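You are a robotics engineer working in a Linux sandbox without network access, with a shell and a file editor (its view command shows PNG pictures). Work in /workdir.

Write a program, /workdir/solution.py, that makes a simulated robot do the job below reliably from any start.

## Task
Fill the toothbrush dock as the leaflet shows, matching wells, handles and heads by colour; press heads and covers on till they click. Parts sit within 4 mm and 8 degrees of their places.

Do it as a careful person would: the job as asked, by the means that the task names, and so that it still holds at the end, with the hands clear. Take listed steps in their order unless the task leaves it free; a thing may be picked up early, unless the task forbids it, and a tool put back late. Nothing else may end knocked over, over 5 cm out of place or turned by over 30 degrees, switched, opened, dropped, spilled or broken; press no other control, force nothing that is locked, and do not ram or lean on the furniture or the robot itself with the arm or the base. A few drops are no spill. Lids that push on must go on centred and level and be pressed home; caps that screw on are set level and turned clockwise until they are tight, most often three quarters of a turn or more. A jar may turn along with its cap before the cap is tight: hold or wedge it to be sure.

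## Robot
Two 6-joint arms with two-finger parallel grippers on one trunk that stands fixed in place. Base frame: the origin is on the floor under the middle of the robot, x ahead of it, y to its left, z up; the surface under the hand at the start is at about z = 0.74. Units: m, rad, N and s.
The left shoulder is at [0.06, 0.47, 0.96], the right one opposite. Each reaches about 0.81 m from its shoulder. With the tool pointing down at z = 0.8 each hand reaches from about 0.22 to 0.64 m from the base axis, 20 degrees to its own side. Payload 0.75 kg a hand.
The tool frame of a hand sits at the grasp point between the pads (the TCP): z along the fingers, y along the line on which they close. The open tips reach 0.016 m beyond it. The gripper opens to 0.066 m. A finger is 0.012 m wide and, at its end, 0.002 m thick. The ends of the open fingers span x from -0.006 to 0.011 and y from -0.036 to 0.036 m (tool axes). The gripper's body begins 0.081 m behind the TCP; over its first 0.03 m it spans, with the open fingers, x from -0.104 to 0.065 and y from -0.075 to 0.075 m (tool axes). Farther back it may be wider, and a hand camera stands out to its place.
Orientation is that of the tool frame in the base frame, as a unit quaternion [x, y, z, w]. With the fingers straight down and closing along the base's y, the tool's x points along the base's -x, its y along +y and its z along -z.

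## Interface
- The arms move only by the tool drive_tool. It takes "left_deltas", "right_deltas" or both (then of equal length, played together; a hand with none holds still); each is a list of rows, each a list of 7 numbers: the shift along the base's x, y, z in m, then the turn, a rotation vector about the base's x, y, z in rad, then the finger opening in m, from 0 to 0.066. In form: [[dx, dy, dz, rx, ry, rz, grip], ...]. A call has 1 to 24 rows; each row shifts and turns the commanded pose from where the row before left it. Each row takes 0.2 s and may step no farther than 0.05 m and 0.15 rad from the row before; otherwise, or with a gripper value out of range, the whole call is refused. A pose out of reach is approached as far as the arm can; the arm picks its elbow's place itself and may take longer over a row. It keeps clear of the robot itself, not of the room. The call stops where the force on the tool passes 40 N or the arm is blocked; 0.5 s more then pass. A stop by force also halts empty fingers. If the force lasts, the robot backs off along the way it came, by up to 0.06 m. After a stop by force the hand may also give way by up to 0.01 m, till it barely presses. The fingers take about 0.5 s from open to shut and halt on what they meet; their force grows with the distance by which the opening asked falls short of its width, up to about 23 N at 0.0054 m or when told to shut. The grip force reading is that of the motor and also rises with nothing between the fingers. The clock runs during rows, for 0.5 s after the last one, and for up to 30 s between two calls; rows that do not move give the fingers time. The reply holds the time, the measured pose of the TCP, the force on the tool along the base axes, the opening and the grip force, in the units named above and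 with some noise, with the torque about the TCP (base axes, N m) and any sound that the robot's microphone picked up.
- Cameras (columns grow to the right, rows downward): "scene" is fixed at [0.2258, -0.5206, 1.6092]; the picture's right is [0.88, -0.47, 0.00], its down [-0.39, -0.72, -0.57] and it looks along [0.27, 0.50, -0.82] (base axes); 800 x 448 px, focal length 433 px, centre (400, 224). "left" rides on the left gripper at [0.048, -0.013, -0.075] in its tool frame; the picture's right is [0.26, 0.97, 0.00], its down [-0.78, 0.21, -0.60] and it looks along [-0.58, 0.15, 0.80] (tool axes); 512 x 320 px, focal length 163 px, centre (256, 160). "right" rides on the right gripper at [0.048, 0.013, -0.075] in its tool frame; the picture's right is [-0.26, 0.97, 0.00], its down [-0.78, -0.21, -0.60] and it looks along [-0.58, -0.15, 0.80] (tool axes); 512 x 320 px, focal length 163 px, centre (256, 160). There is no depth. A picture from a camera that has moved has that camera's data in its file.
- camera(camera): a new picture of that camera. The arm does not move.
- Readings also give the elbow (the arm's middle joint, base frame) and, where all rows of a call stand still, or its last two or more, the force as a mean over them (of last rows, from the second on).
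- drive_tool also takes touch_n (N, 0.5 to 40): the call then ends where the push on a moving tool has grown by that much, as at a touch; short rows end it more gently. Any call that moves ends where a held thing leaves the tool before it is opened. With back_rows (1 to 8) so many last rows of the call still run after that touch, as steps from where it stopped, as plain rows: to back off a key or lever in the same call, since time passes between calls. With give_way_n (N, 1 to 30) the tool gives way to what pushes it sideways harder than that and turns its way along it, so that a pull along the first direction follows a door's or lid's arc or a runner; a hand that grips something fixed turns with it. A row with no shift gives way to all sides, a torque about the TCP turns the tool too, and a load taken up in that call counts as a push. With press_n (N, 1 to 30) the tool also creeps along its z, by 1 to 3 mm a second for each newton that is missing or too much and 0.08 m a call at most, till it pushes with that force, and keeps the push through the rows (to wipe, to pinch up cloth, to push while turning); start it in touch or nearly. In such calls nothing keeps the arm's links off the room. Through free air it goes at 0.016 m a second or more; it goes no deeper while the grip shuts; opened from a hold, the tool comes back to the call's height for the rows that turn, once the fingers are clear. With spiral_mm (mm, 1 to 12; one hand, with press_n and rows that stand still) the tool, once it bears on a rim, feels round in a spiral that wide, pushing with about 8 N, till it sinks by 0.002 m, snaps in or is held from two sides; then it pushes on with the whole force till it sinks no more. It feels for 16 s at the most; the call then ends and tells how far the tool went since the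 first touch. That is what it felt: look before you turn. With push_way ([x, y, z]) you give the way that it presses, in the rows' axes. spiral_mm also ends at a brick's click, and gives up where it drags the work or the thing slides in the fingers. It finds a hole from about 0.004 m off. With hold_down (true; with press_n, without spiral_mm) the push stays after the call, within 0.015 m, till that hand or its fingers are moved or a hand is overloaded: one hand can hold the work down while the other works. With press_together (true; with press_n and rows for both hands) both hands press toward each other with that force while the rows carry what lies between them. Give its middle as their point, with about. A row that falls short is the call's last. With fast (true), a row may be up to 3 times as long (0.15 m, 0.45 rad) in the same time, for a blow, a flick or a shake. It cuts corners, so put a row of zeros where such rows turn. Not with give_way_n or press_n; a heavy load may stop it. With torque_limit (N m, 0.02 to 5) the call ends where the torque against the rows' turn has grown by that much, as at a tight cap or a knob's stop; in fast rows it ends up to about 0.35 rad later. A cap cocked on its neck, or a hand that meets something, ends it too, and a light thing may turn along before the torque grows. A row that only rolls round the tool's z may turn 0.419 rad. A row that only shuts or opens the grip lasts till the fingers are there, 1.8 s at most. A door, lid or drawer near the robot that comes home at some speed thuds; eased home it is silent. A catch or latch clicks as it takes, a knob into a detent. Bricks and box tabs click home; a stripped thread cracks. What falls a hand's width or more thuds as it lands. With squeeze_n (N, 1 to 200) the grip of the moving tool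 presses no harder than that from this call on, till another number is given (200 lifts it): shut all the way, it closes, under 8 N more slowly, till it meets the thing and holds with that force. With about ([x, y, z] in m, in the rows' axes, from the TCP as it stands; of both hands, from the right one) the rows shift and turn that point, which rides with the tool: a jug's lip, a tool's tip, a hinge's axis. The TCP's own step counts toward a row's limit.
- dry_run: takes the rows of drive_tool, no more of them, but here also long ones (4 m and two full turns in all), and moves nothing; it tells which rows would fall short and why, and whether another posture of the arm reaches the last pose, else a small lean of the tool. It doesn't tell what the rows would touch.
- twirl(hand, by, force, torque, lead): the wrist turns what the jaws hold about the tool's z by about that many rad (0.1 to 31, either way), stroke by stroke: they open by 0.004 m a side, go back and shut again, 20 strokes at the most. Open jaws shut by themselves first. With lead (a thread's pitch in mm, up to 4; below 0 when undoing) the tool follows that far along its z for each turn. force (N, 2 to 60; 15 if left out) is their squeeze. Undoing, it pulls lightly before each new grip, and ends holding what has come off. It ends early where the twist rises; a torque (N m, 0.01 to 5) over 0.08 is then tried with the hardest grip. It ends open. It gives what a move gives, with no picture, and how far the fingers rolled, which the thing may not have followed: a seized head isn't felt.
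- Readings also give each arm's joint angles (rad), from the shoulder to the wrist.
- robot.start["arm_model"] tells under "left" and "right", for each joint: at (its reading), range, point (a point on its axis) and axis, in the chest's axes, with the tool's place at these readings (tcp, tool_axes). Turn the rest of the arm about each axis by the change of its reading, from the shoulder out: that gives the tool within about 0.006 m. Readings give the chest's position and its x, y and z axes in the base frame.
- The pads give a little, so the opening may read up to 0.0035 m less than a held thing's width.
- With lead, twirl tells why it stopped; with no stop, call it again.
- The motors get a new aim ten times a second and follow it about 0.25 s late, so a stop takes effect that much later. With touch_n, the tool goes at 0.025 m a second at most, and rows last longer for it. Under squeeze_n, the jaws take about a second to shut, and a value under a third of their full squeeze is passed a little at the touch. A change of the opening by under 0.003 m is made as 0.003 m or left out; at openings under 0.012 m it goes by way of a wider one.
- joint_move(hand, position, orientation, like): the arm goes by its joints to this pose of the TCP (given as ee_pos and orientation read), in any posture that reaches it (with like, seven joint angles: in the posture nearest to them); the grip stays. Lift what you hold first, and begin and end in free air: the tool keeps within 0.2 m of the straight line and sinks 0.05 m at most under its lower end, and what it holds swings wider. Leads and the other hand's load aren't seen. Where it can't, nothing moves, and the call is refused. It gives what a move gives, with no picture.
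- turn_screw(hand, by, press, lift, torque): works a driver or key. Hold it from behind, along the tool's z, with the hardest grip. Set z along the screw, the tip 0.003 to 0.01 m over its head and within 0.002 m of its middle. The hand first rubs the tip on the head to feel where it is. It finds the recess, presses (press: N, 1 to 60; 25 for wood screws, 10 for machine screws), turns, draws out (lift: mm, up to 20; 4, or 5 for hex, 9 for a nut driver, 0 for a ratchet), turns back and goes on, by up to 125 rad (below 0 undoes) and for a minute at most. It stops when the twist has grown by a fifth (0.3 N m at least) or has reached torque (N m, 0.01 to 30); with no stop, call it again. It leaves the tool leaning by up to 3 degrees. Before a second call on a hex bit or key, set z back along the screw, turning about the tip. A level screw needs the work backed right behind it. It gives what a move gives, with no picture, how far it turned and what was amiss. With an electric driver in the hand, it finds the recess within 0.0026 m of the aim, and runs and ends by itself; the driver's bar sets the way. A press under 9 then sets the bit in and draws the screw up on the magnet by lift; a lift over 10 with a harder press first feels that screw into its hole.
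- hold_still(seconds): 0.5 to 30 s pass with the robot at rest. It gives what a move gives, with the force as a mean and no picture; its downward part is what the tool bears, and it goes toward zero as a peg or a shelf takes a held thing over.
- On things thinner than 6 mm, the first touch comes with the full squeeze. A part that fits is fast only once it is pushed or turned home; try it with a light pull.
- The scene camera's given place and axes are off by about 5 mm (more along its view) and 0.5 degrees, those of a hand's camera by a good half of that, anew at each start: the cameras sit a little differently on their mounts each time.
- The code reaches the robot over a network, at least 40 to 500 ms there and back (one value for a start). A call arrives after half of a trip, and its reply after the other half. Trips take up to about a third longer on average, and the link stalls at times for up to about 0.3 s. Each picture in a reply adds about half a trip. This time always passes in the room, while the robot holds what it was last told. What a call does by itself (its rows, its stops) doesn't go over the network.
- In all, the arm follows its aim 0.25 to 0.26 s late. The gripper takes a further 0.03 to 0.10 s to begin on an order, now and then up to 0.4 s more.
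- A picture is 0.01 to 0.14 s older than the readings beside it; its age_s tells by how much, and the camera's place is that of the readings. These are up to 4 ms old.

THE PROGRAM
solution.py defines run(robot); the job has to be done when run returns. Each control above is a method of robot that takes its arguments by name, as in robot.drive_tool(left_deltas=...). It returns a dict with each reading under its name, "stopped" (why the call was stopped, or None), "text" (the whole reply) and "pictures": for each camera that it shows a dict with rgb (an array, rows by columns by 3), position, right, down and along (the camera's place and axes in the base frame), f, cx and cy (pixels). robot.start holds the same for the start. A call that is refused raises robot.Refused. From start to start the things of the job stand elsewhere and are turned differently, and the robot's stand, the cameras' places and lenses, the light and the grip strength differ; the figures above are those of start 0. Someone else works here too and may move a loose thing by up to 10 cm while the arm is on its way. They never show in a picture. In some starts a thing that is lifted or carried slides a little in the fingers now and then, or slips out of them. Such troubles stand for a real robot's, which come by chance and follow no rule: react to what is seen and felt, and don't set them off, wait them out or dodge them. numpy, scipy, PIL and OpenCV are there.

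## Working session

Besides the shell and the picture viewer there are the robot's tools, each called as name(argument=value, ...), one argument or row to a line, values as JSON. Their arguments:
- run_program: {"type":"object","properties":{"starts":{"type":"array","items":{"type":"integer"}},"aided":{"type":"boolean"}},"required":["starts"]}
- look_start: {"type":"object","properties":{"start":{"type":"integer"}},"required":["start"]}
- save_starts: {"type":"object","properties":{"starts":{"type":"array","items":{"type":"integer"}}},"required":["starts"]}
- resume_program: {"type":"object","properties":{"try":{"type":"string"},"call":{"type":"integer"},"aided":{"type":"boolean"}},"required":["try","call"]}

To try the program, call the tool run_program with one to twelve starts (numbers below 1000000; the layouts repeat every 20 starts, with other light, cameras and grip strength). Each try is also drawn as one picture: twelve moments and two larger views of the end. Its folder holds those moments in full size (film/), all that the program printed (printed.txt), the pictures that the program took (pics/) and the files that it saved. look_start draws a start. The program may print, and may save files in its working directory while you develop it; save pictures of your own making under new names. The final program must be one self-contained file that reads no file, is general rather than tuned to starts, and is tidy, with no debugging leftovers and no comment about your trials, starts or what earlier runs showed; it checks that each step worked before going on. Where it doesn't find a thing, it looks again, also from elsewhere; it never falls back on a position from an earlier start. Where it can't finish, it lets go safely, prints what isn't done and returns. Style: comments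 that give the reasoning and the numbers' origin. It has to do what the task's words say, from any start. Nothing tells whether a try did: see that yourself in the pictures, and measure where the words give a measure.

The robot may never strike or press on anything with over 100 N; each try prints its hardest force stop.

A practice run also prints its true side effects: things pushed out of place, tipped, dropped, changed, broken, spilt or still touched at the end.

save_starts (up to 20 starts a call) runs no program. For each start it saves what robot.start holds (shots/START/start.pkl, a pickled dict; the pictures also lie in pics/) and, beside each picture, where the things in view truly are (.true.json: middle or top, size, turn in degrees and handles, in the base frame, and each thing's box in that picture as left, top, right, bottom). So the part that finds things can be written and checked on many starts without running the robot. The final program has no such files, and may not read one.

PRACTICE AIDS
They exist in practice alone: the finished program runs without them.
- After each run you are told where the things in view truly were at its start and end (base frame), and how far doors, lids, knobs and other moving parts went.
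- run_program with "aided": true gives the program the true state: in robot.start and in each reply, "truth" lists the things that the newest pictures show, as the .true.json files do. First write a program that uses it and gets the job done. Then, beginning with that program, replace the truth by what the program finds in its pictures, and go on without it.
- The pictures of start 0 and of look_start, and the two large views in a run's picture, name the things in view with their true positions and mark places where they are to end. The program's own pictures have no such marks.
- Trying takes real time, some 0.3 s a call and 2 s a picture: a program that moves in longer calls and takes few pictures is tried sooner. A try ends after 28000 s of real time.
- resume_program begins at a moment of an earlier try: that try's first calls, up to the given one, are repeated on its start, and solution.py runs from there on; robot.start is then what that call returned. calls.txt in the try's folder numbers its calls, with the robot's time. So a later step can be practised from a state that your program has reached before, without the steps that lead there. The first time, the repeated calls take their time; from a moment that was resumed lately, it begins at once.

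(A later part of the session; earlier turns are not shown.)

```bash
cd /workdir && ls && wc -l src/*.py && cat build.py
```

```text
build.py
pics
runs
shots
solution.py
src
start0
work
  152 src/a_geometry.py
  152 src/b_things.py
  347 src/c_vision.py
  262 src/d_search.py
  128 src/e_motion.py
  207 src/f_planning.py
  348 src/g_job.py
 1596 total
import glob,sys
src='\n\n'.join(open(f).read() for f in sorted(glob.glob('/workdir/src/[a-y]_*.py')))
open('/workdir/work/sol.py','w').write(src)
if len(sys.argv)>1:
    if sys.argv[1]!='final': src+='\n\n'+open('/workdir/work/dev.py').read()+''.join('\n\n'+open('/workdir/work/'+f+'.py').read() for f in sys.argv[1:] if f!='dev')
    else: src=''.join(l for l in src.splitlines(True) if not l.rstrip().endswith('#dev'))
    open('/workdir/solution.py','w').write(src)
```

```bash
cd /workdir && cat src/a_geometry.py src/b_things.py
```

```text
"""Fill the toothbrush dock: handles, then heads, then covers, then the pump.

The arms' readings are off by millimetres and degrees, so nothing is placed by them alone. One Kalman filter holds the
errors of both arms and all cameras together with the pose of every thing, and each picture refines it by the outlines
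that it shows. Each part is looked at again before it is taken, before it is set in, and after it is let go.
Lengths are in m and angles in rad, unless a table says mm or degrees.
"""
import collections
import itertools

import cv2
import numpy as np
from scipy import linalg, ndimage, spatial
from scipy.spatial.transform import Rotation

MM = 0.001
DEG = np.pi / 180
TABLE = 0.74
EYE = np.eye(3)
UP = EYE[2]
dbg = say = lambda *a: None  #dev


class Trouble(Exception):
    """A step did not work out; whoever catches this looks again and plans anew."""


# ---------------------------------------------------------------- geometry

def turn(vector):
    return Rotation.from_rotvec(vector).as_matrix()


def turn_vector(matrix):
    return Rotation.from_matrix(matrix).as_rotvec()


def about(axis, angle):
    """Rotation about coordinate axis 0, 1 or 2; an array of angles gives an array of matrices."""
    cos, sin = np.cos(angle), np.sin(angle)
    i, j = (axis + 1) % 3, (axis + 2) % 3
    matrix = np.zeros(np.shape(angle) + (3, 3))
    matrix[..., axis, axis] = 1
    matrix[..., i, i] = matrix[..., j, j] = cos
    matrix[..., j, i], matrix[..., i, j] = sin, -sin
    return matrix


def unit(vector):
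    return vector / (np.linalg.norm(vector, axis=-1, keepdims=True) + 1e-12)


def swing(start, end):
    """The shortest rotation that takes one direction to another."""
    normal = np.cross(start, end)
    return turn(unit(normal) * np.arctan2(np.linalg.norm(normal), start @ end))


def frame_along(axis):
    """Some axes whose z is this one."""
    return about(2, np.arctan2(axis[..., 1], axis[..., 0])) @ about(1, np.arccos(np.clip(axis[..., 2], -1, 1)))


def angle_between(one, other):
    return np.arccos(np.clip(one @ other, -1, 1))


def twists(point, axes):
    """6 x 6: the motions (speed at the base origin, spin) of shifts along three axes and of turns about them."""
    return np.block([[axes, np.cross(point, axes.T).T], [np.zeros((3, 3)), axes]])


# ---------------------------------------------------------------- kinematics

# The arm as robot.start["arm_model"] describes it: waist, shoulder, elbow and a spherical wrist. The right arm mirrors
# the left. The elbow reads STRAIGHT when it is stretched. The model's third joint never moves and is left out.
SIDE = {"left": -1, "right": 1}
OTHER = {"left": "right", "right": "left"}
SHOULDER = {hand: np.array([0.06, -0.47 * side, 0.96]) for hand, side in SIDE.items()}
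UPPER_ARM, FOREARM, HAND, STRAIGHT = 0.3058, 0.3, 0.2, 0.196
JOINT_LOW = np.array([-3.054, -1.815, 0.035, -3.054, -1.833, -3.054])
JOINT_HIGH = np.array([3.054, 1.222, 3.107, 3.054, 2.199, 3.054])
FLANGE = about(1, np.pi / 2)
OPEN = 0.066


def chain(hand, q):
    """Tool position and axes, and a point on and the direction of each joint's axis; q may hold many postures."""
    side, q = SIDE[hand], np.moveaxis(q, -1, 0)
    waist = about(2, side * q[0])
    elbow = SHOULDER[hand] + UPPER_ARM * (waist @ about(1, q[1] + STRAIGHT - np.pi / 2))[..., 0]
    fore = waist @ about(1, q[1] + q[2] - np.pi / 2)
    wrist = elbow + FOREARM * fore[..., 0]
    palm = fore @ about(0, side * q[3]) @ about(1, q[4])
    axes = palm @ about(0, side * q[5]) @ FLANGE
    shoulder = np.broadcast_to(SHOULDER[hand], elbow.shape)
    points = np.stack([shoulder, shoulder, elbow, wrist, wrist, wrist], -2)
    ways = np.stack([side * waist[..., 2], waist[..., 1], waist[..., 1], side * fore[..., 0], palm[..., 1],
                     side * palm[..., 0]], -2)
    return wrist + HAND * axes[..., 2], axes, points, ways


def jacobian(hand, q):
    """6 x 6: how the tool shifts and turns with each joint."""
    position, _, points, ways = chain(hand, q)
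    return np.vstack([np.cross(ways, position - points).T, ways.T])


def solve_joints(hand, position, axes, like=None):
    """Elbow-up joint angles for one pose or many; NaN where out of reach. Of the wrist's two postures it takes the
    one nearer to `like`, or else the one with less roll of the forearm."""
    side = SIDE[hand]
    reach = position - HAND * axes[..., 2] - SHOULDER[hand]
    cos = ((reach ** 2).sum(-1) - UPPER_ARM ** 2 - FOREARM ** 2) / (2 * UPPER_ARM * FOREARM)
    bend = np.arccos(np.where(np.abs(cos) < 1, cos, np.nan))
    rise = (np.arctan2(reach[..., 2], np.hypot(reach[..., 0], reach[..., 1]))
            + np.arctan2(FOREARM * np.sin(bend), UPPER_ARM + FOREARM * np.cos(bend)))
    heading = np.arctan2(reach[..., 1], reach[..., 0])
    rest = np.swapaxes(about(2, heading) @ about(1, bend - rise), -1, -2) @ axes @ FLANGE.T
    q = np.stack([side * heading, np.pi / 2 - STRAIGHT - rise, bend + STRAIGHT,
                  side * np.arctan2(rest[..., 1, 0], -rest[..., 2, 0]), np.arccos(np.clip(rest[..., 0, 0], -1, 1)),
                  side * np.arctan2(rest[..., 0, 1], rest[..., 0, 2])], -1)
    flipped = q * [1, 1, 1, 1, -1, 1] - np.sign(q) * [0, 0, 0, np.pi, 0, np.pi]
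    like = np.zeros(6) if like is None else like
    cost = [np.abs(option - like)[..., 3::2] @ [[4], [1]] for option in (q, flipped)]
    return np.where(cost[0] <= cost[1], q, flipped)


def refine_joints(hand, q, position, axes, doubt):
    """The joint readings are coarse (0.8 mm at the tool), so they are fitted to a finer reading of the tool's pose.
    `doubt` is that of the joints, the position and the axes."""
    guess = q
    for _ in range(2):
        at, turned = chain(hand, q)[:2]
        scale = np.repeat(doubt[1:], 3)
        rows = np.vstack([jacobian(hand, q) / scale[:, None], np.eye(6) / doubt[0]])
        miss = np.r_[np.r_[position - at, turn_vector(axes @ turned.T)] / scale, (guess - q) / doubt[0]]
        q = q + np.linalg.lstsq(rows, miss, rcond=None)[0]
    return q


def tool_axes(heading, tilt):
    """Fingers tilted from straight down toward a heading, closing level, with the camera on the lower side."""
    return about(2, heading) @ about(1, np.pi - tilt)


def camera_mount(hand):
    """Place and axes (right, down, along) of a hand's camera in its tool frame: the task's figures, to more digits."""
    side = SIDE[hand]
    along = unit(np.array([-0.5771, -0.1529 * side, 0.8022]))
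    right = unit(np.cross(UP, along)) * -1
    return np.array([0.0484, 0.013 * side, -0.0748]), np.stack([right, np.cross(along, right), along], 1)
# ---------------------------------------------------------------- the things

COLOURS = ("blue", "pink", "green", "yellow")

# Profiles of the round parts as measured in close pictures: height (mm), radius (mm), and the look of the stretch that
# begins there. "own" is the part's colour; None has no look that could be told from a background.
PROFILES = {
    "handle": [(0, 0, "own"), (0, 13.15, "own"), (48, 13.5, "own"), (111.7, 12.35, "own"), (111.7, 9.8, "white"),
               (120.5, 9.6, "white"), (120.5, 2, None), (139, 2, None), (139, 0, None)],
    "head": [(0, 0, "own"), (0, 7.3, "own"), (19.5, 7.4, "own"), (29, 5.25, "own"), (38, 3.8, None), (48, 3.6, None),
             (48, 7, None), (68, 7, None), (68, 0, None)],
    "cover": [(0, 0, "white"), (0, 13, "white"), (9, 13, "white"), (9, 12.4, "clear"), (82, 11.3, "clear"),
              (84, 9.5, "clear"), (84, 0, None)],
    "pump": [(0, 0, "white"), (0, 17, "white"), (20, 17, "red"), (34, 17, None), (46, 17, "white"), (98, 17, "white"),
             (104, 14, "white"), (104, 11.8, "red"), (122, 11.8, "red"), (126, 9, "red"), (126, 0, None)],
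}
# Length, width, height and look of the dock and of the two boards that the parts come on.
BOXES = {"dock": (0.3, 0.08, 0.036, None), "board": (0.2, 0.13, 0.008, "wood")}
# The wells' middles along the dock, the ring painted round the coloured ones (outer, inner radius), and their depth.
WELLS = np.array([-115, -60, -5, 50, 112]) * MM
RING = (23.6 * MM, 16.45 * MM)
WELL_DEPTH = 0.024
# Corners of a finger in the tool frame, y counted from its pad; fitted to the hand cameras' pictures. Each edge is
# (corner, corner, the share of it that is straight, a corner on its inner side).
FINGER_CORNERS = np.array([[9.63, 0.11, 15.71], [-1.47, 0.04, 15.65], [-26.56, 6.96, -54.04], [8.78, 2.65, 13.5],
                           [15.25, 19.1, -20.61]]) * MM
FINGER_EDGES = ((0, 1, np.linspace(0.3, 0.7, 3), 4), (1, 2, np.linspace(0.06, 0.75, 12), 4),
                (3, 4, np.linspace(0.06, 0.6, 10), 2))


class Lathe:
    """A round surface about the z axis through `centre`."""
    CIRCLE = np.c_[np.cos(np.arange(28) * np.pi / 14), np.sin(np.arange(28) * np.pi / 14), np.zeros(28)]

    def __init__(self, profile, colour=None, centre=(0, 0, 0)):
        self.z, self.r = np.array([node[:2] for node in profile]).T * MM
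        self.looks = [colour if node[2] == "own" else node[2] for node in profile]
        self.normals = unit(np.c_[np.diff(self.z), -np.diff(self.r)])
        self.centre = np.array(centre)
        self.cones = [(self.z[i], self.r[i], self.z[i + 1], self.r[i + 1]) for i in range(len(profile) - 1)
                      if self.z[i + 1] > self.z[i]]
        self.corners = np.concatenate([self.CIRCLE[::2] * r + UP * z for z, r in zip(self.z, self.r)])

    def outline(self, eye):
        """Yields (points, tangents, outward ways, look inside) of each edge that faces the eye."""
        eye = eye - self.centre
        for edge in itertools.chain(self.flanks(eye), self.rims(eye)):
            if edge[3] and len(edge[0]):
                yield (edge[0] + self.centre,) + edge[1:]

    def flanks(self, eye):
        for i in np.nonzero(np.diff(self.z) > 4 * MM)[0]:
            length = self.z[i + 1] - self.z[i]
            slope = (self.r[i + 1] - self.r[i]) / length
            grazing = (self.r[i] + slope * (eye[2] - self.z[i])) / np.hypot(*eye[:2])
            if abs(grazing) < 0.9:
                count = int(np.clip(length / (2.5 * MM), 3, 20))
                rise = np.tile((np.arange(count) + 0.7) / (count + 0.4), 2)[:, None] * length
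                angle = np.repeat(np.arctan2(eye[1], eye[0]) + np.array([1, -1]) * np.arccos(grazing), count)
                out = np.c_[np.cos(angle), np.sin(angle), 0 * angle]
                yield out * (self.r[i] + slope * rise) + UP * (self.z[i] + rise), out * slope + UP, out, self.looks[i]

    def rims(self, eye):
        out = self.CIRCLE
        for i in range(1, len(self.z) - 1):
            points, tangents = out * self.r[i] + UP * self.z[i], np.cross(UP, out)
            (r0, z0), (r1, z1) = self.normals[i - 1:i + 1]
            normals = [out * r0 + UP * z0, out * r1 + UP * z1]
            facing = [(unit(eye - points) * normal).sum(1) for normal in normals]
            looks = self.looks[i - 1:i + 1]
            if r0 * z1 - z0 * r1 > 0.05:
                for side in (0, 1):
                    keep = (facing[side] > 0.1) & (facing[1 - side] < 0)
                    yield points[keep], tangents[keep], (normals[0] + normals[1])[keep], looks[side]
            if looks[0] != looks[1]:
                # Where two looks meet, the edge is sought by the one that is not white.
                side = int(looks[0] in ("white", None))
                way = (out * -z1 + UP * r1) * -1 if side else out * -z0 + UP * r0
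                keep = (facing[side] > 0.15) & (facing[1 - side] > 0)
                if looks[1 - side] or self.normals[i - side, 1] or self.normals[i - 1 + side, 1]:
                    yield points[keep], tangents[keep], way[keep], looks[side]

    def hides(self, eye, points, slack):
        """Which points lie behind this solid, thinned by `slack`, as seen from the eye."""
        eye, rays = eye - self.centre, points - eye
        rise = np.where(np.abs(rays[:, 2]) < 1e-9, 1e-9, rays[:, 2])
        flat, across = (rays[:, :2] ** 2).sum(1), rays[:, :2] @ eye[:2]
        hidden = np.zeros(len(points), bool)
        for z0, r0, z1, r1 in self.cones:
            ends = (z0 + slack - eye[2]) / rise, (z1 - slack - eye[2]) / rise
            first, last = np.maximum(np.minimum(*ends), 0), np.minimum(np.maximum(*ends), 0.997)
            slope = (r1 - r0) / (z1 - z0)
            radius = r0 - slack + slope * (eye[2] - z0)
            a, b = flat - (slope * rise) ** 2, across - radius * slope * rise
            shares = np.stack([first, last, np.clip(-b / np.maximum(a, 1e-12), first, last)])
            hidden |= (last > first) & ((a * shares ** 2 + 2 * b * shares).min(0) + eye[:2] @ eye[:2] < radius ** 2)
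        return hidden


class Box:
    """A box that stands on the origin."""

    def __init__(self, length, width, height, look):
        self.half, self.look = np.array([length, width, height]) / 2, look
        self.centre = UP * height / 2
        self.corners = self.centre + self.half * list(itertools.product(np.linspace(-1, 1, 11), (-1, 1), (-1, 1)))

    def outline(self, eye):
        eye = eye - self.centre
        for along, (one, other) in itertools.product((0, 1), itertools.product((-1, 1), repeat=2)):
            across = 1 - along
            if self.look and (one * eye[across] > self.half[across]) != (other * eye[2] > self.half[2]):
                out = one * EYE[across] + other * UP
                points = self.centre + self.half * (out + np.outer(np.linspace(-0.9, 0.9, 14), EYE[along]))
                yield points, np.tile(EYE[along], (14, 1)), np.tile(out, (14, 1)), self.look

    def hides(self, eye, points, slack):
        rays = points - eye
        rays = np.where(np.abs(rays) < 1e-9, 1e-9, rays)
        ends = [(self.centre + sign * (self.half - slack) - eye) / rays for sign in (-1, 1)]
        return np.maximum(np.minimum(*ends).max(1), 0) < np.minimum(np.maximum(*ends).min(1), 0.997)


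def finger_outline(width):
    for mirror in (1, -1):
        corners = (FINGER_CORNERS + [0, width / 2, 0]) * [1, mirror, 1]
        for start, end, shares, inner in FINGER_EDGES:
            points = corners[start] + np.outer(shares, corners[end] - corners[start])
            yield points, np.tile(corners[end] - corners[start], (len(shares), 1)), points - corners[inner], "dark"


class Thing:
    """Its origin is the middle of its foot (a cover's open end) and its z axis points to its top. The pose is in the
    base frame, or in the tool frame while a hand holds it. The dock's `colour` lists those of its wells."""

    def __init__(self, kind, colour, position, axes):
        self.kind, self.colour, self.position, self.axes = kind, colour, np.array(position, float), axes
        self.hand = self.columns = self.doubt = self.carrier = None
        self.pegs = []
        if kind in BOXES:
            self.solid = Box(*BOXES[kind])
        else:
            self.solid = Lathe(PROFILES[kind], colour)
            self.length, self.radius = self.solid.z.max(), self.solid.r.max()
        self.surfaces = [self.solid]
        if kind == "dock":
            outer, inner = np.array(RING) / MM
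            ring = [(0, outer + 3, None), (0, outer, "own"), (0, inner, None), (-5, inner, None)]
            self.surfaces += [Lathe(ring, name, (x, 0, BOXES[kind][2])) for x, name in zip(WELLS, colour)]

    def __str__(self):
        return f"{self.colour} {self.kind}" if self.colour in COLOURS else self.kind
```

```bash
cd /workdir && cat src/c_vision.py
```

```text
# ---------------------------------------------------------------- pictures

def step(value, softness):
    return 1 / (1 + np.exp(-np.clip(value / softness, -30, 30)))


def tones(rgb):
    """Redness, blueness and brightness as logarithms, so that shade changes only the last."""
    red, green, blue = np.moveaxis(np.log(np.maximum(rgb, 0) + 0.04), -1, 0)
    return red - green, blue - green, (red + green + blue) / 3


# How much a pixel has each look, from its tones relative to the table's grey. The bounds lie midway between the
# measured tones of a look and those of its nearest neighbour (yellow and wood, pink and red, clear and table).
LOOKS = {
    "blue": lambda r, b, light: step(b - r - 0.27, 0.05) * step(b - 0.15, 0.04),
    "pink": lambda r, b, light: step(r - 0.24, 0.04) * step(b + 0.08, 0.04) * step(0.85 - r + b, 0.06),
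    "green": lambda r, b, light: step(-r - 0.15, 0.05) * step(-b - 0.15, 0.05),
    "yellow": lambda r, b, light: step(-b - 0.45 - 3 * np.maximum(r - 0.2, 0), 0.06) * step(r + 0.05, 0.05),
    "red": lambda r, b, light: step(r - b - 0.8, 0.06) * step(b + 0.35, 0.05),
    "wood": lambda r, b, light: step(r - 0.12, 0.04) * step(0.5 - r, 0.04) * step(-b - 0.2, 0.04),
    "white": lambda r, b, light: step(light + 0.7, 0.1) * step(0.3 - np.hypot(r - 0.08, b + 0.05), 0.04),
    "bright": lambda r, b, light: step(light - 0.05, 0.07) * step(0.3 - np.hypot(r - 0.08, b + 0.05), 0.04),
    "clear": lambda r, b, light: step(b - r - 0.06, 0.02) * step(0.27 - b + r, 0.05) * step(light + 0.8, 0.1),
    "grey": lambda r, b, light: step(light + 1.05, 0.08) * step(-0.33 - light, 0.04) * step(0.15 - np.hypot(r, b), 0.03),
    "dark": lambda r, b, light: step(-0.6 - light, 0.1) * step(0.3 - np.hypot(r, b), 0.05),
    "black": lambda r, b, light: step(-1.35 - light, 0.1) * step(0.3 - np.hypot(r, b), 0.05),
}
GAMMA = 1.6


def given_pose(picture):
    axes = np.stack([picture["right"], picture["down"], picture["along"]], 1)
    return np.array(picture["position"]), turn(turn_vector(axes))


class View:
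    """One picture, with the arms' joints and openings at its time. `position` and `axes` are the camera's pose: at
    first as given, then as the model has it."""

    def __init__(self, camera, picture, joints, widths, grey=None):
        self.camera, self.joints, self.widths = camera, dict(joints), dict(widths)
        self.rgb, self.focal = picture["rgb"], picture["f"]
        self.centre = np.array([picture["cx"], picture["cy"]]) - 0.5
        self.position, self.axes = self.given = given_pose(picture)
        self.grey = self.table_colour(grey)
        self.image = (self.rgb / self.grey).astype(np.float32)

    def table_colour(self, otherwise):
        """The colour of the lit table top, which takes out the camera's cast and the light's."""
        grid = np.mgrid[0.28:0.68:40j, -0.55:0.55:90j].reshape(2, -1).T
        pixels, seen = self.project(np.c_[grid, np.full(len(grid), TABLE)])
        colours = self.rgb[tuple(pixels[seen].astype(int).T[::-1])].astype(float)
        colours = colours[(colours.min(1) > 0.72 * colours.max(1)) & (colours.min(1) > 55)]
        if len(colours) < 40:
            return np.full(3, 170.0) if otherwise is None else otherwise
        return np.median(colours[colours.sum(1) >= np.percentile(colours.sum(1), 40)], 0)

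    def project(self, points, border=0):
        """Pixels of points in the base frame, and whether they lie in the picture."""
        local = (points - self.position) @ self.axes
        pixels = self.centre + self.focal * local[..., :2] / np.maximum(local[..., 2:], MM)
        size = np.array(self.rgb.shape[1::-1]) - 1
        return pixels, (local[..., 2] > 0.02) & ((pixels >= border) & (pixels <= size - border)).all(-1)

    def gradient(self, points, normals):
        """How far each point's pixel moves along its normal when the point moves along x, y and z."""
        local = (points - self.position) @ self.axes
        sloped = np.c_[normals, -(normals * local[:, :2]).sum(1) / local[:, 2]]
        return sloped @ self.axes.T * self.focal / local[:, 2:]

    def find_edges(self, pixels, normals, looks, reach):
        """Searches `reach` pixels to both sides of each point for a step from its look to something else. Gives the
        offset along the normal, whether a step was found, and whether the robot's black is in the way."""
        offsets = np.arange(-2 * np.ceil(reach.max()) - 7, 2 * np.ceil(reach.max()) + 8) / 2
        line = pixels[:, None] + offsets[:, None] * normals[:, None]
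        beside = normals[:, None, ::-1] * [-0.8, 0.8]
        colours = sum(cv2.remap(self.image, (line + k * beside).astype(np.float32), None, cv2.INTER_CUBIC,
                                borderMode=cv2.BORDER_REPLICATE) for k in (-1, 0, 1)) / 3
        shades = np.array(tones(colours))
        match = np.zeros(colours.shape[:2])
        for look in set(looks):
            match[looks == look] = LOOKS[look](*shades[:, looks == look])
        black = LOOKS["black"](*shades) * (looks != "dark")[:, None]

        def shifted(values, samples):
            return values[:, 5 + samples:len(offsets) - 5 + samples]

        # The lens blurs light, not the picture's gamma-coded values; in those a bright thing would seem swollen.
        light = np.maximum(colours, 0) ** GAMMA
        slope = np.linalg.norm(shifted(light, 1) - shifted(light, -1)
                               + (shifted(light, 2) - shifted(light, -2)) / 2, axis=2)
        inside = np.maximum(shifted(match, -3), shifted(match, -4))
        evidence = inside * (1 - np.minimum(shifted(match, 3), shifted(match, 4)))
        # A clear cover takes on the colour of what lies behind it, but is always bluer than that.
        blue = shades[1] - shades[0]
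        bluer = step(shifted(blue, -4) - shifted(blue, 4) - 0.05, 0.015) * step(0.5 - np.abs(shifted(blue, -4)), 0.05)
        # White is told from the table's grey only where it is the brighter.
        brighter = inside * step(shifted(shades[2], -3) - shifted(shades[2], 4) - 0.12, 0.03)
        evidence = np.where((looks == "white")[:, None], np.maximum(evidence, brighter), evidence)
        evidence = np.where((looks == "clear")[:, None], bluer, evidence) * (1 - shifted(black, 4))
        offsets = offsets[6:-6]
        before, here, after = slope[:, :-2], slope[:, 1:-1], slope[:, 2:]
        near = np.exp(-0.5 * (offsets / reach[:, None]) ** 2) * (np.abs(offsets) <= reach[:, None])
        score = ((here >= before) & (here > after)) * evidence[:, 1:-1] * here ** 0.3 * near
        best = np.arange(len(pixels)), score.argmax(1)
        curve = np.minimum(before[best] - 2 * here[best] + after[best], -1e-9)
        found = (score[best] > 0) & (evidence[:, 1:-1][best] > 0.35)
        middle = black.shape[1] // 2
        blocked = black[:, middle - 4:middle + 5].max(1) > 0.5
        return offsets[best[1]] + found * 0.25 * (before[best] - after[best]) / curve, found, blocked


# ---------------------------------------------------------------- the model

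# Spread of each arm's errors: six joint zeros (the task's 2 to 6 degrees at the tool lie mostly in the wrist), the
# shift and tilt of its foot, and the shift and turn of its camera. Then the scene camera's shift and turn.
ARM_DOUBT = np.r_[0.02, 0.025, 0.025, 0.05, 0.04, 0.05, [4 * MM] * 3, 0.006, 0.006, [3 * MM] * 3, [0.004] * 3]
SCENE_DOUBT = np.r_[[7 * MM] * 3, [0.01] * 3]
CAMERA_COLUMNS = {"left": np.arange(17), "right": np.arange(17, 34), "scene": np.arange(34, 40)}
# An edge is found to 0.1 to 0.2 px, but neighbours err alike, so each counts for less. A whole edge may also seem
# swollen by blur, and a whole picture may be off by what the arm crept since it was taken.
EDGE_DOUBT, SWELL_DOUBT = 0.4, 0.25
PICTURE_DOUBT = np.r_[[0.12 * MM] * 3, [0.0005] * 3]


class Edges:
    """The edge points of one view: `local` in the frame of their `owner`, the index of a thing (-1: the fingers), and
    the line in the picture (`normals`, `distance`) that each was found on."""

    def __init__(self, **columns):
        self.__dict__.update(columns)

    def only(self, keep):
        return Edges(**{name: values[keep] for name, values in self.__dict__.items()})


class Model:
    """Extended Kalman filter over the errors of arms and cameras and the poses of the things (six columns each)."""

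    def __init__(self):
        self.errors = np.zeros(40)
        self.cov = np.diag(np.r_[ARM_DOUBT, ARM_DOUBT, SCENE_DOUBT] ** 2)
        self.things = []

    def add(self, thing, doubt):
        thing.columns, thing.doubt = len(self.cov) + np.arange(6), doubt
        self.cov = np.pad(self.cov, (0, 6))
        self.things.append(thing)
        self.loosen(thing, doubt)
        return thing

    def remove(self, thing):
        self.cov = np.delete(np.delete(self.cov, thing.columns, 0), thing.columns, 1)
        self.things.remove(thing)
        for index, other in enumerate(self.things):
            other.columns = len(self.errors) + 6 * index + np.arange(6)

    def loosen(self, thing, doubt):
        """Adds doubt about a thing's shifts and turns, in the frame that its pose is kept in."""
        self.cov[thing.columns, thing.columns] += np.square(doubt)

    def forget(self, thing, which):
        """Makes some of a thing's six coordinates certain at their present values."""
        self.cov[thing.columns[which]] = self.cov[:, thing.columns[which]] = 0

    def true_chain(self, hand, q):
        """As chain(), but where the arm truly is at these readings."""
        errors = self.errors[CAMERA_COLUMNS[hand]]
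        position, axes, points, ways = chain(hand, q + errors[:6])
        tilt = turn([*errors[9:11], 0])
        foot = SHOULDER[hand] + errors[6:9] - tilt @ SHOULDER[hand]
        return foot + position @ tilt.T, tilt @ axes, foot + points @ tilt.T, ways @ tilt.T

    def joints_for(self, hand, position, axes, like=None):
        """The readings at which the tool truly has this pose."""
        errors = self.errors[CAMERA_COLUMNS[hand]]
        tilt = turn([*errors[9:11], 0])
        upright = SHOULDER[hand] + (position - SHOULDER[hand] - errors[6:9]) @ tilt
        return solve_joints(hand, upright, tilt.T @ axes, like) - errors[:6]

    def tool(self, hand, q):
        """Position, axes and twists (how it moves with each column) of a tool; pose() and aim() give the same."""
        position, axes, points, ways = self.true_chain(hand, q)
        motion = np.zeros((6, len(self.cov)))
        motion[:, CAMERA_COLUMNS[hand][:11]] = np.hstack([np.hstack([np.cross(points, ways), ways]).T,
                                                          twists(SHOULDER[hand], EYE)[:, :5]])
        return position, axes, motion

    def frame(self, hand, joints):
        return self.tool(hand, joints[hand]) if hand else (np.zeros(3), EYE, np.zeros((6, len(self.cov))))

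    def pose(self, thing, joints):
        origin, axes, motion = self.frame(thing.hand, joints)
        position = origin + axes @ thing.position
        motion[:, thing.columns] = twists(position, axes)
        return position, axes @ thing.axes, motion

    def aim(self, view):
        """Sets the view's camera pose from the present errors."""
        columns = CAMERA_COLUMNS[view.camera][-6:]
        hand = view.camera if view.camera in SIDE else None
        origin, axes, motion = self.frame(hand, view.joints)
        offset, mount = camera_mount(hand) if hand else view.given
        view.position = origin + axes @ (offset + self.errors[columns[:3]])
        view.axes = axes @ turn(self.errors[columns[3:]]) @ mount
        motion[:, columns] = twists(view.position, axes)
        return view.position, view.axes, motion

    def hand_over(self, thing, hand, joints):
        """From now on the thing rides with this hand, or with none."""
        position, axes, motion = self.pose(thing, joints)
        origin, frame, carried = self.frame(hand, joints)
        change = np.eye(len(self.cov))
        change[thing.columns] = np.linalg.solve(twists(position, frame), motion - carried)
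        self.cov = change @ self.cov @ change.T
        thing.hand, thing.position, thing.axes = hand, (position - origin) @ frame, frame.T @ axes

    def snapshot(self):
        return self.errors, [(thing.position, thing.axes) for thing in self.things]

    def restore(self, snapshot, change):
        self.errors = snapshot[0] + change[:len(self.errors)]
        for thing, (position, axes) in zip(self.things, snapshot[1]):
            thing.position = position + change[thing.columns[:3]]
            thing.axes = turn(change[thing.columns[3:]]) @ axes

    def poses(self, view):
        """The poses of all things at a view's time, and last that of the tool that the camera rides on."""
        own = view.camera if view.camera in SIDE else None
        return [self.pose(thing, view.joints) for thing in self.things] + [self.frame(own, view.joints)]

    def linearise(self, view, edges):
        """Each edge point's pixel, how it moves along its normal with each column, and how with the camera alone."""
        poses, camera = self.poses(view), self.aim(view)[2]
        points = np.zeros_like(edges.local)
        rows, jitter = np.zeros((len(points), len(self.cov))), np.zeros((len(points), 6))
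        for owner in np.unique(edges.owner):
            mine, (position, axes, motion) = edges.owner == owner, poses[owner]
            points[mine] = position + edges.local[mine] @ axes.T
            gradient = view.gradient(points[mine], edges.normals[mine])
            lever = np.c_[gradient, np.cross(points[mine], gradient)]
            rows[mine] = lever @ (motion - camera)
            if owner >= 0 and self.things[owner].hand != view.camera:
                jitter[mine] = lever @ twists(view.position, EYE)
        return view.project(points)[0], rows, jitter

    def hidden(self, view, points, poses, slack=0.4 * MM):
        """Which points some thing hides from the view."""
        hidden = np.zeros(len(points), bool)
        for thing, (position, axes, _) in zip(self.things, poses):
            hidden |= thing.solid.hides((view.position - position) @ axes, (points - position) @ axes, slack)
        return hidden

    def expect(self, view, only):
        """The edge points that the view should show, of all things or of those in `only`."""
        self.aim(view)
        poses, pieces = self.poses(view), []
        for owner, (thing, (position, axes, _)) in enumerate(zip(self.things, poses)):
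            if only is None or thing in only:
                eye = (view.position - position) @ axes
                pieces += [(owner, edge) for surface in thing.surfaces for edge in surface.outline(eye)]
        if view.widths.get(view.camera, 0) > OPEN - MM:
            pieces += [(-1, edge) for edge in finger_outline(view.widths[view.camera])]
        if not pieces:
            return None
        counts = [len(edge[0]) for _, edge in pieces]
        owner = np.repeat([index for index, _ in pieces], counts)
        local, tangents, outward = (np.concatenate([edge[k] for _, edge in pieces]) for k in range(3))
        axes = np.array([pose[1] for pose in poses])[owner]
        points = np.array([pose[0] for pose in poses])[owner] + np.einsum("nij,nj->ni", axes, local)
        pixels, seen = view.project(points, border=4)
        along, out = (view.project(points + 0.1 * MM * np.einsum("nij,nj->ni", axes, unit(way)))[0] - pixels
                      for way in (tangents, outward))
        normals = unit(along[:, ::-1] * [-1, 1])
        across = (normals * out).sum(1)
        # An edge is of no use where its samples crowd, or where 5 mm of the thing fill less than 1.5 pixels.
        seen &= (np.abs(across) > 0.03) & (np.linalg.norm(along, axis=1) > 0.02)
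        seen[seen] &= ~self.hidden(view, points[seen], poses) | (owner[seen] < 0)
        edges = Edges(owner=owner, local=local, normals=normals * np.sign(across)[:, None],
                      group=np.repeat(np.arange(len(pieces)), counts),
                      looks=np.repeat([edge[3] for _, edge in pieces], counts))
        return edges.only(seen) if seen.any() else None

    def measure(self, view, cov, limit, only):
        """Seeks each expected edge as far as its doubt goes, within `limit` pixels."""
        edges = self.expect(view, only)
        if edges is not None:
            pixels, rows, _ = self.linearise(view, edges)
            edges.reach = np.clip(2.5 * np.sqrt(np.abs((rows @ cov * rows).sum(1))), 2, limit)
            edges.offset, edges.found, edges.blocked = view.find_edges(pixels, edges.normals, edges.looks, edges.reach)
            edges.distance = (pixels * edges.normals).sum(1) + edges.offset
        return edges

    def weigh(self, view, edges, change):
        """What one view's edges add to the normal equations, with its swell and jitter eliminated."""
        pixels, rows, jitter = self.linearise(view, edges)
        miss = edges.distance - (pixels * edges.normals).sum(1)
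        scale = np.maximum(edges.reach / 4, EDGE_DOUBT)
        weights = 1 / (scale ** 2 + miss ** 2)
        nuisance = np.c_[jitter * PICTURE_DOUBT, SWELL_DOUBT * (edges.group[:, None] == np.unique(edges.group))]
        both = np.c_[rows, miss + rows @ change]
        mixed = nuisance.T @ (both * weights[:, None])
        inner = nuisance.T @ (nuisance * weights[:, None]) + np.eye(nuisance.shape[1])
        return both.T @ (both * weights[:, None]) - mixed.T @ np.linalg.solve(inner, mixed)

    def support(self, measured):
        """For each thing, how many of its edge points fit, and how many should have."""
        counts = np.zeros((len(self.things) + 1, 2))
        for _, edges in measured:
            fits = edges.found & (np.abs(edges.offset) < 1)
            np.add.at(counts, edges.owner, np.c_[fits, fits | ~edges.blocked & (edges.looks != "white")])
        return dict(zip(self.things, counts))

    def solve(self, measured, start, change):
        """One Gauss-Newton step from the estimate `start` + `change`. Gives the new change and its covariance."""
        total = np.zeros((len(change) + 1,) * 2)
        for view, edges in measured:
            if len(edges.owner):
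                total += self.weigh(view, edges, change)
        cov = np.linalg.solve(np.eye(len(change)) + self.cov @ total[:-1, :-1], self.cov)
        change = cov @ total[:-1, -1]
        self.restore(start, change)
        return change, (cov + cov.T) / 2

    def update(self, views, limits=(12, 6, 3, 2), only=None, prior=None):
        """Fits everything to the views, searching less far in each round. A thing whose outline is not found is left
        as it was and does not sway the rest. Returns the support of each thing. Views that were used already must not
        count twice: `prior` then gives the errors and their covariance from before them."""
        start, change = self.snapshot(), np.zeros(len(self.cov))
        if prior:
            change[:len(self.errors)] = self.errors - prior[0]
            start = prior[0], start[1]
            self.cov = linalg.block_diag(prior[1], *(np.diag(np.square(thing.doubt)) for thing in self.things))
        for limit in (*limits, limits[-1]):
            measured = [(view, self.measure(view, self.cov, limit, only)) for view in views]
            measured = [(view, edges) for view, edges in measured if edges is not None]
            support = self.support(measured)
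            doubted = [index for index, (fits, due) in enumerate(support.values())
                       if limit == limits[-1] and fits < max(0.25 * due, 4)]
            measured = [(view, edges.only(edges.found & ~np.isin(edges.owner, doubted))) for view, edges in measured]
            for _ in range(2):
                change, cov = self.solve(measured, start, change)
        self.cov = cov
        for view in views:
            self.aim(view)
        return support
```

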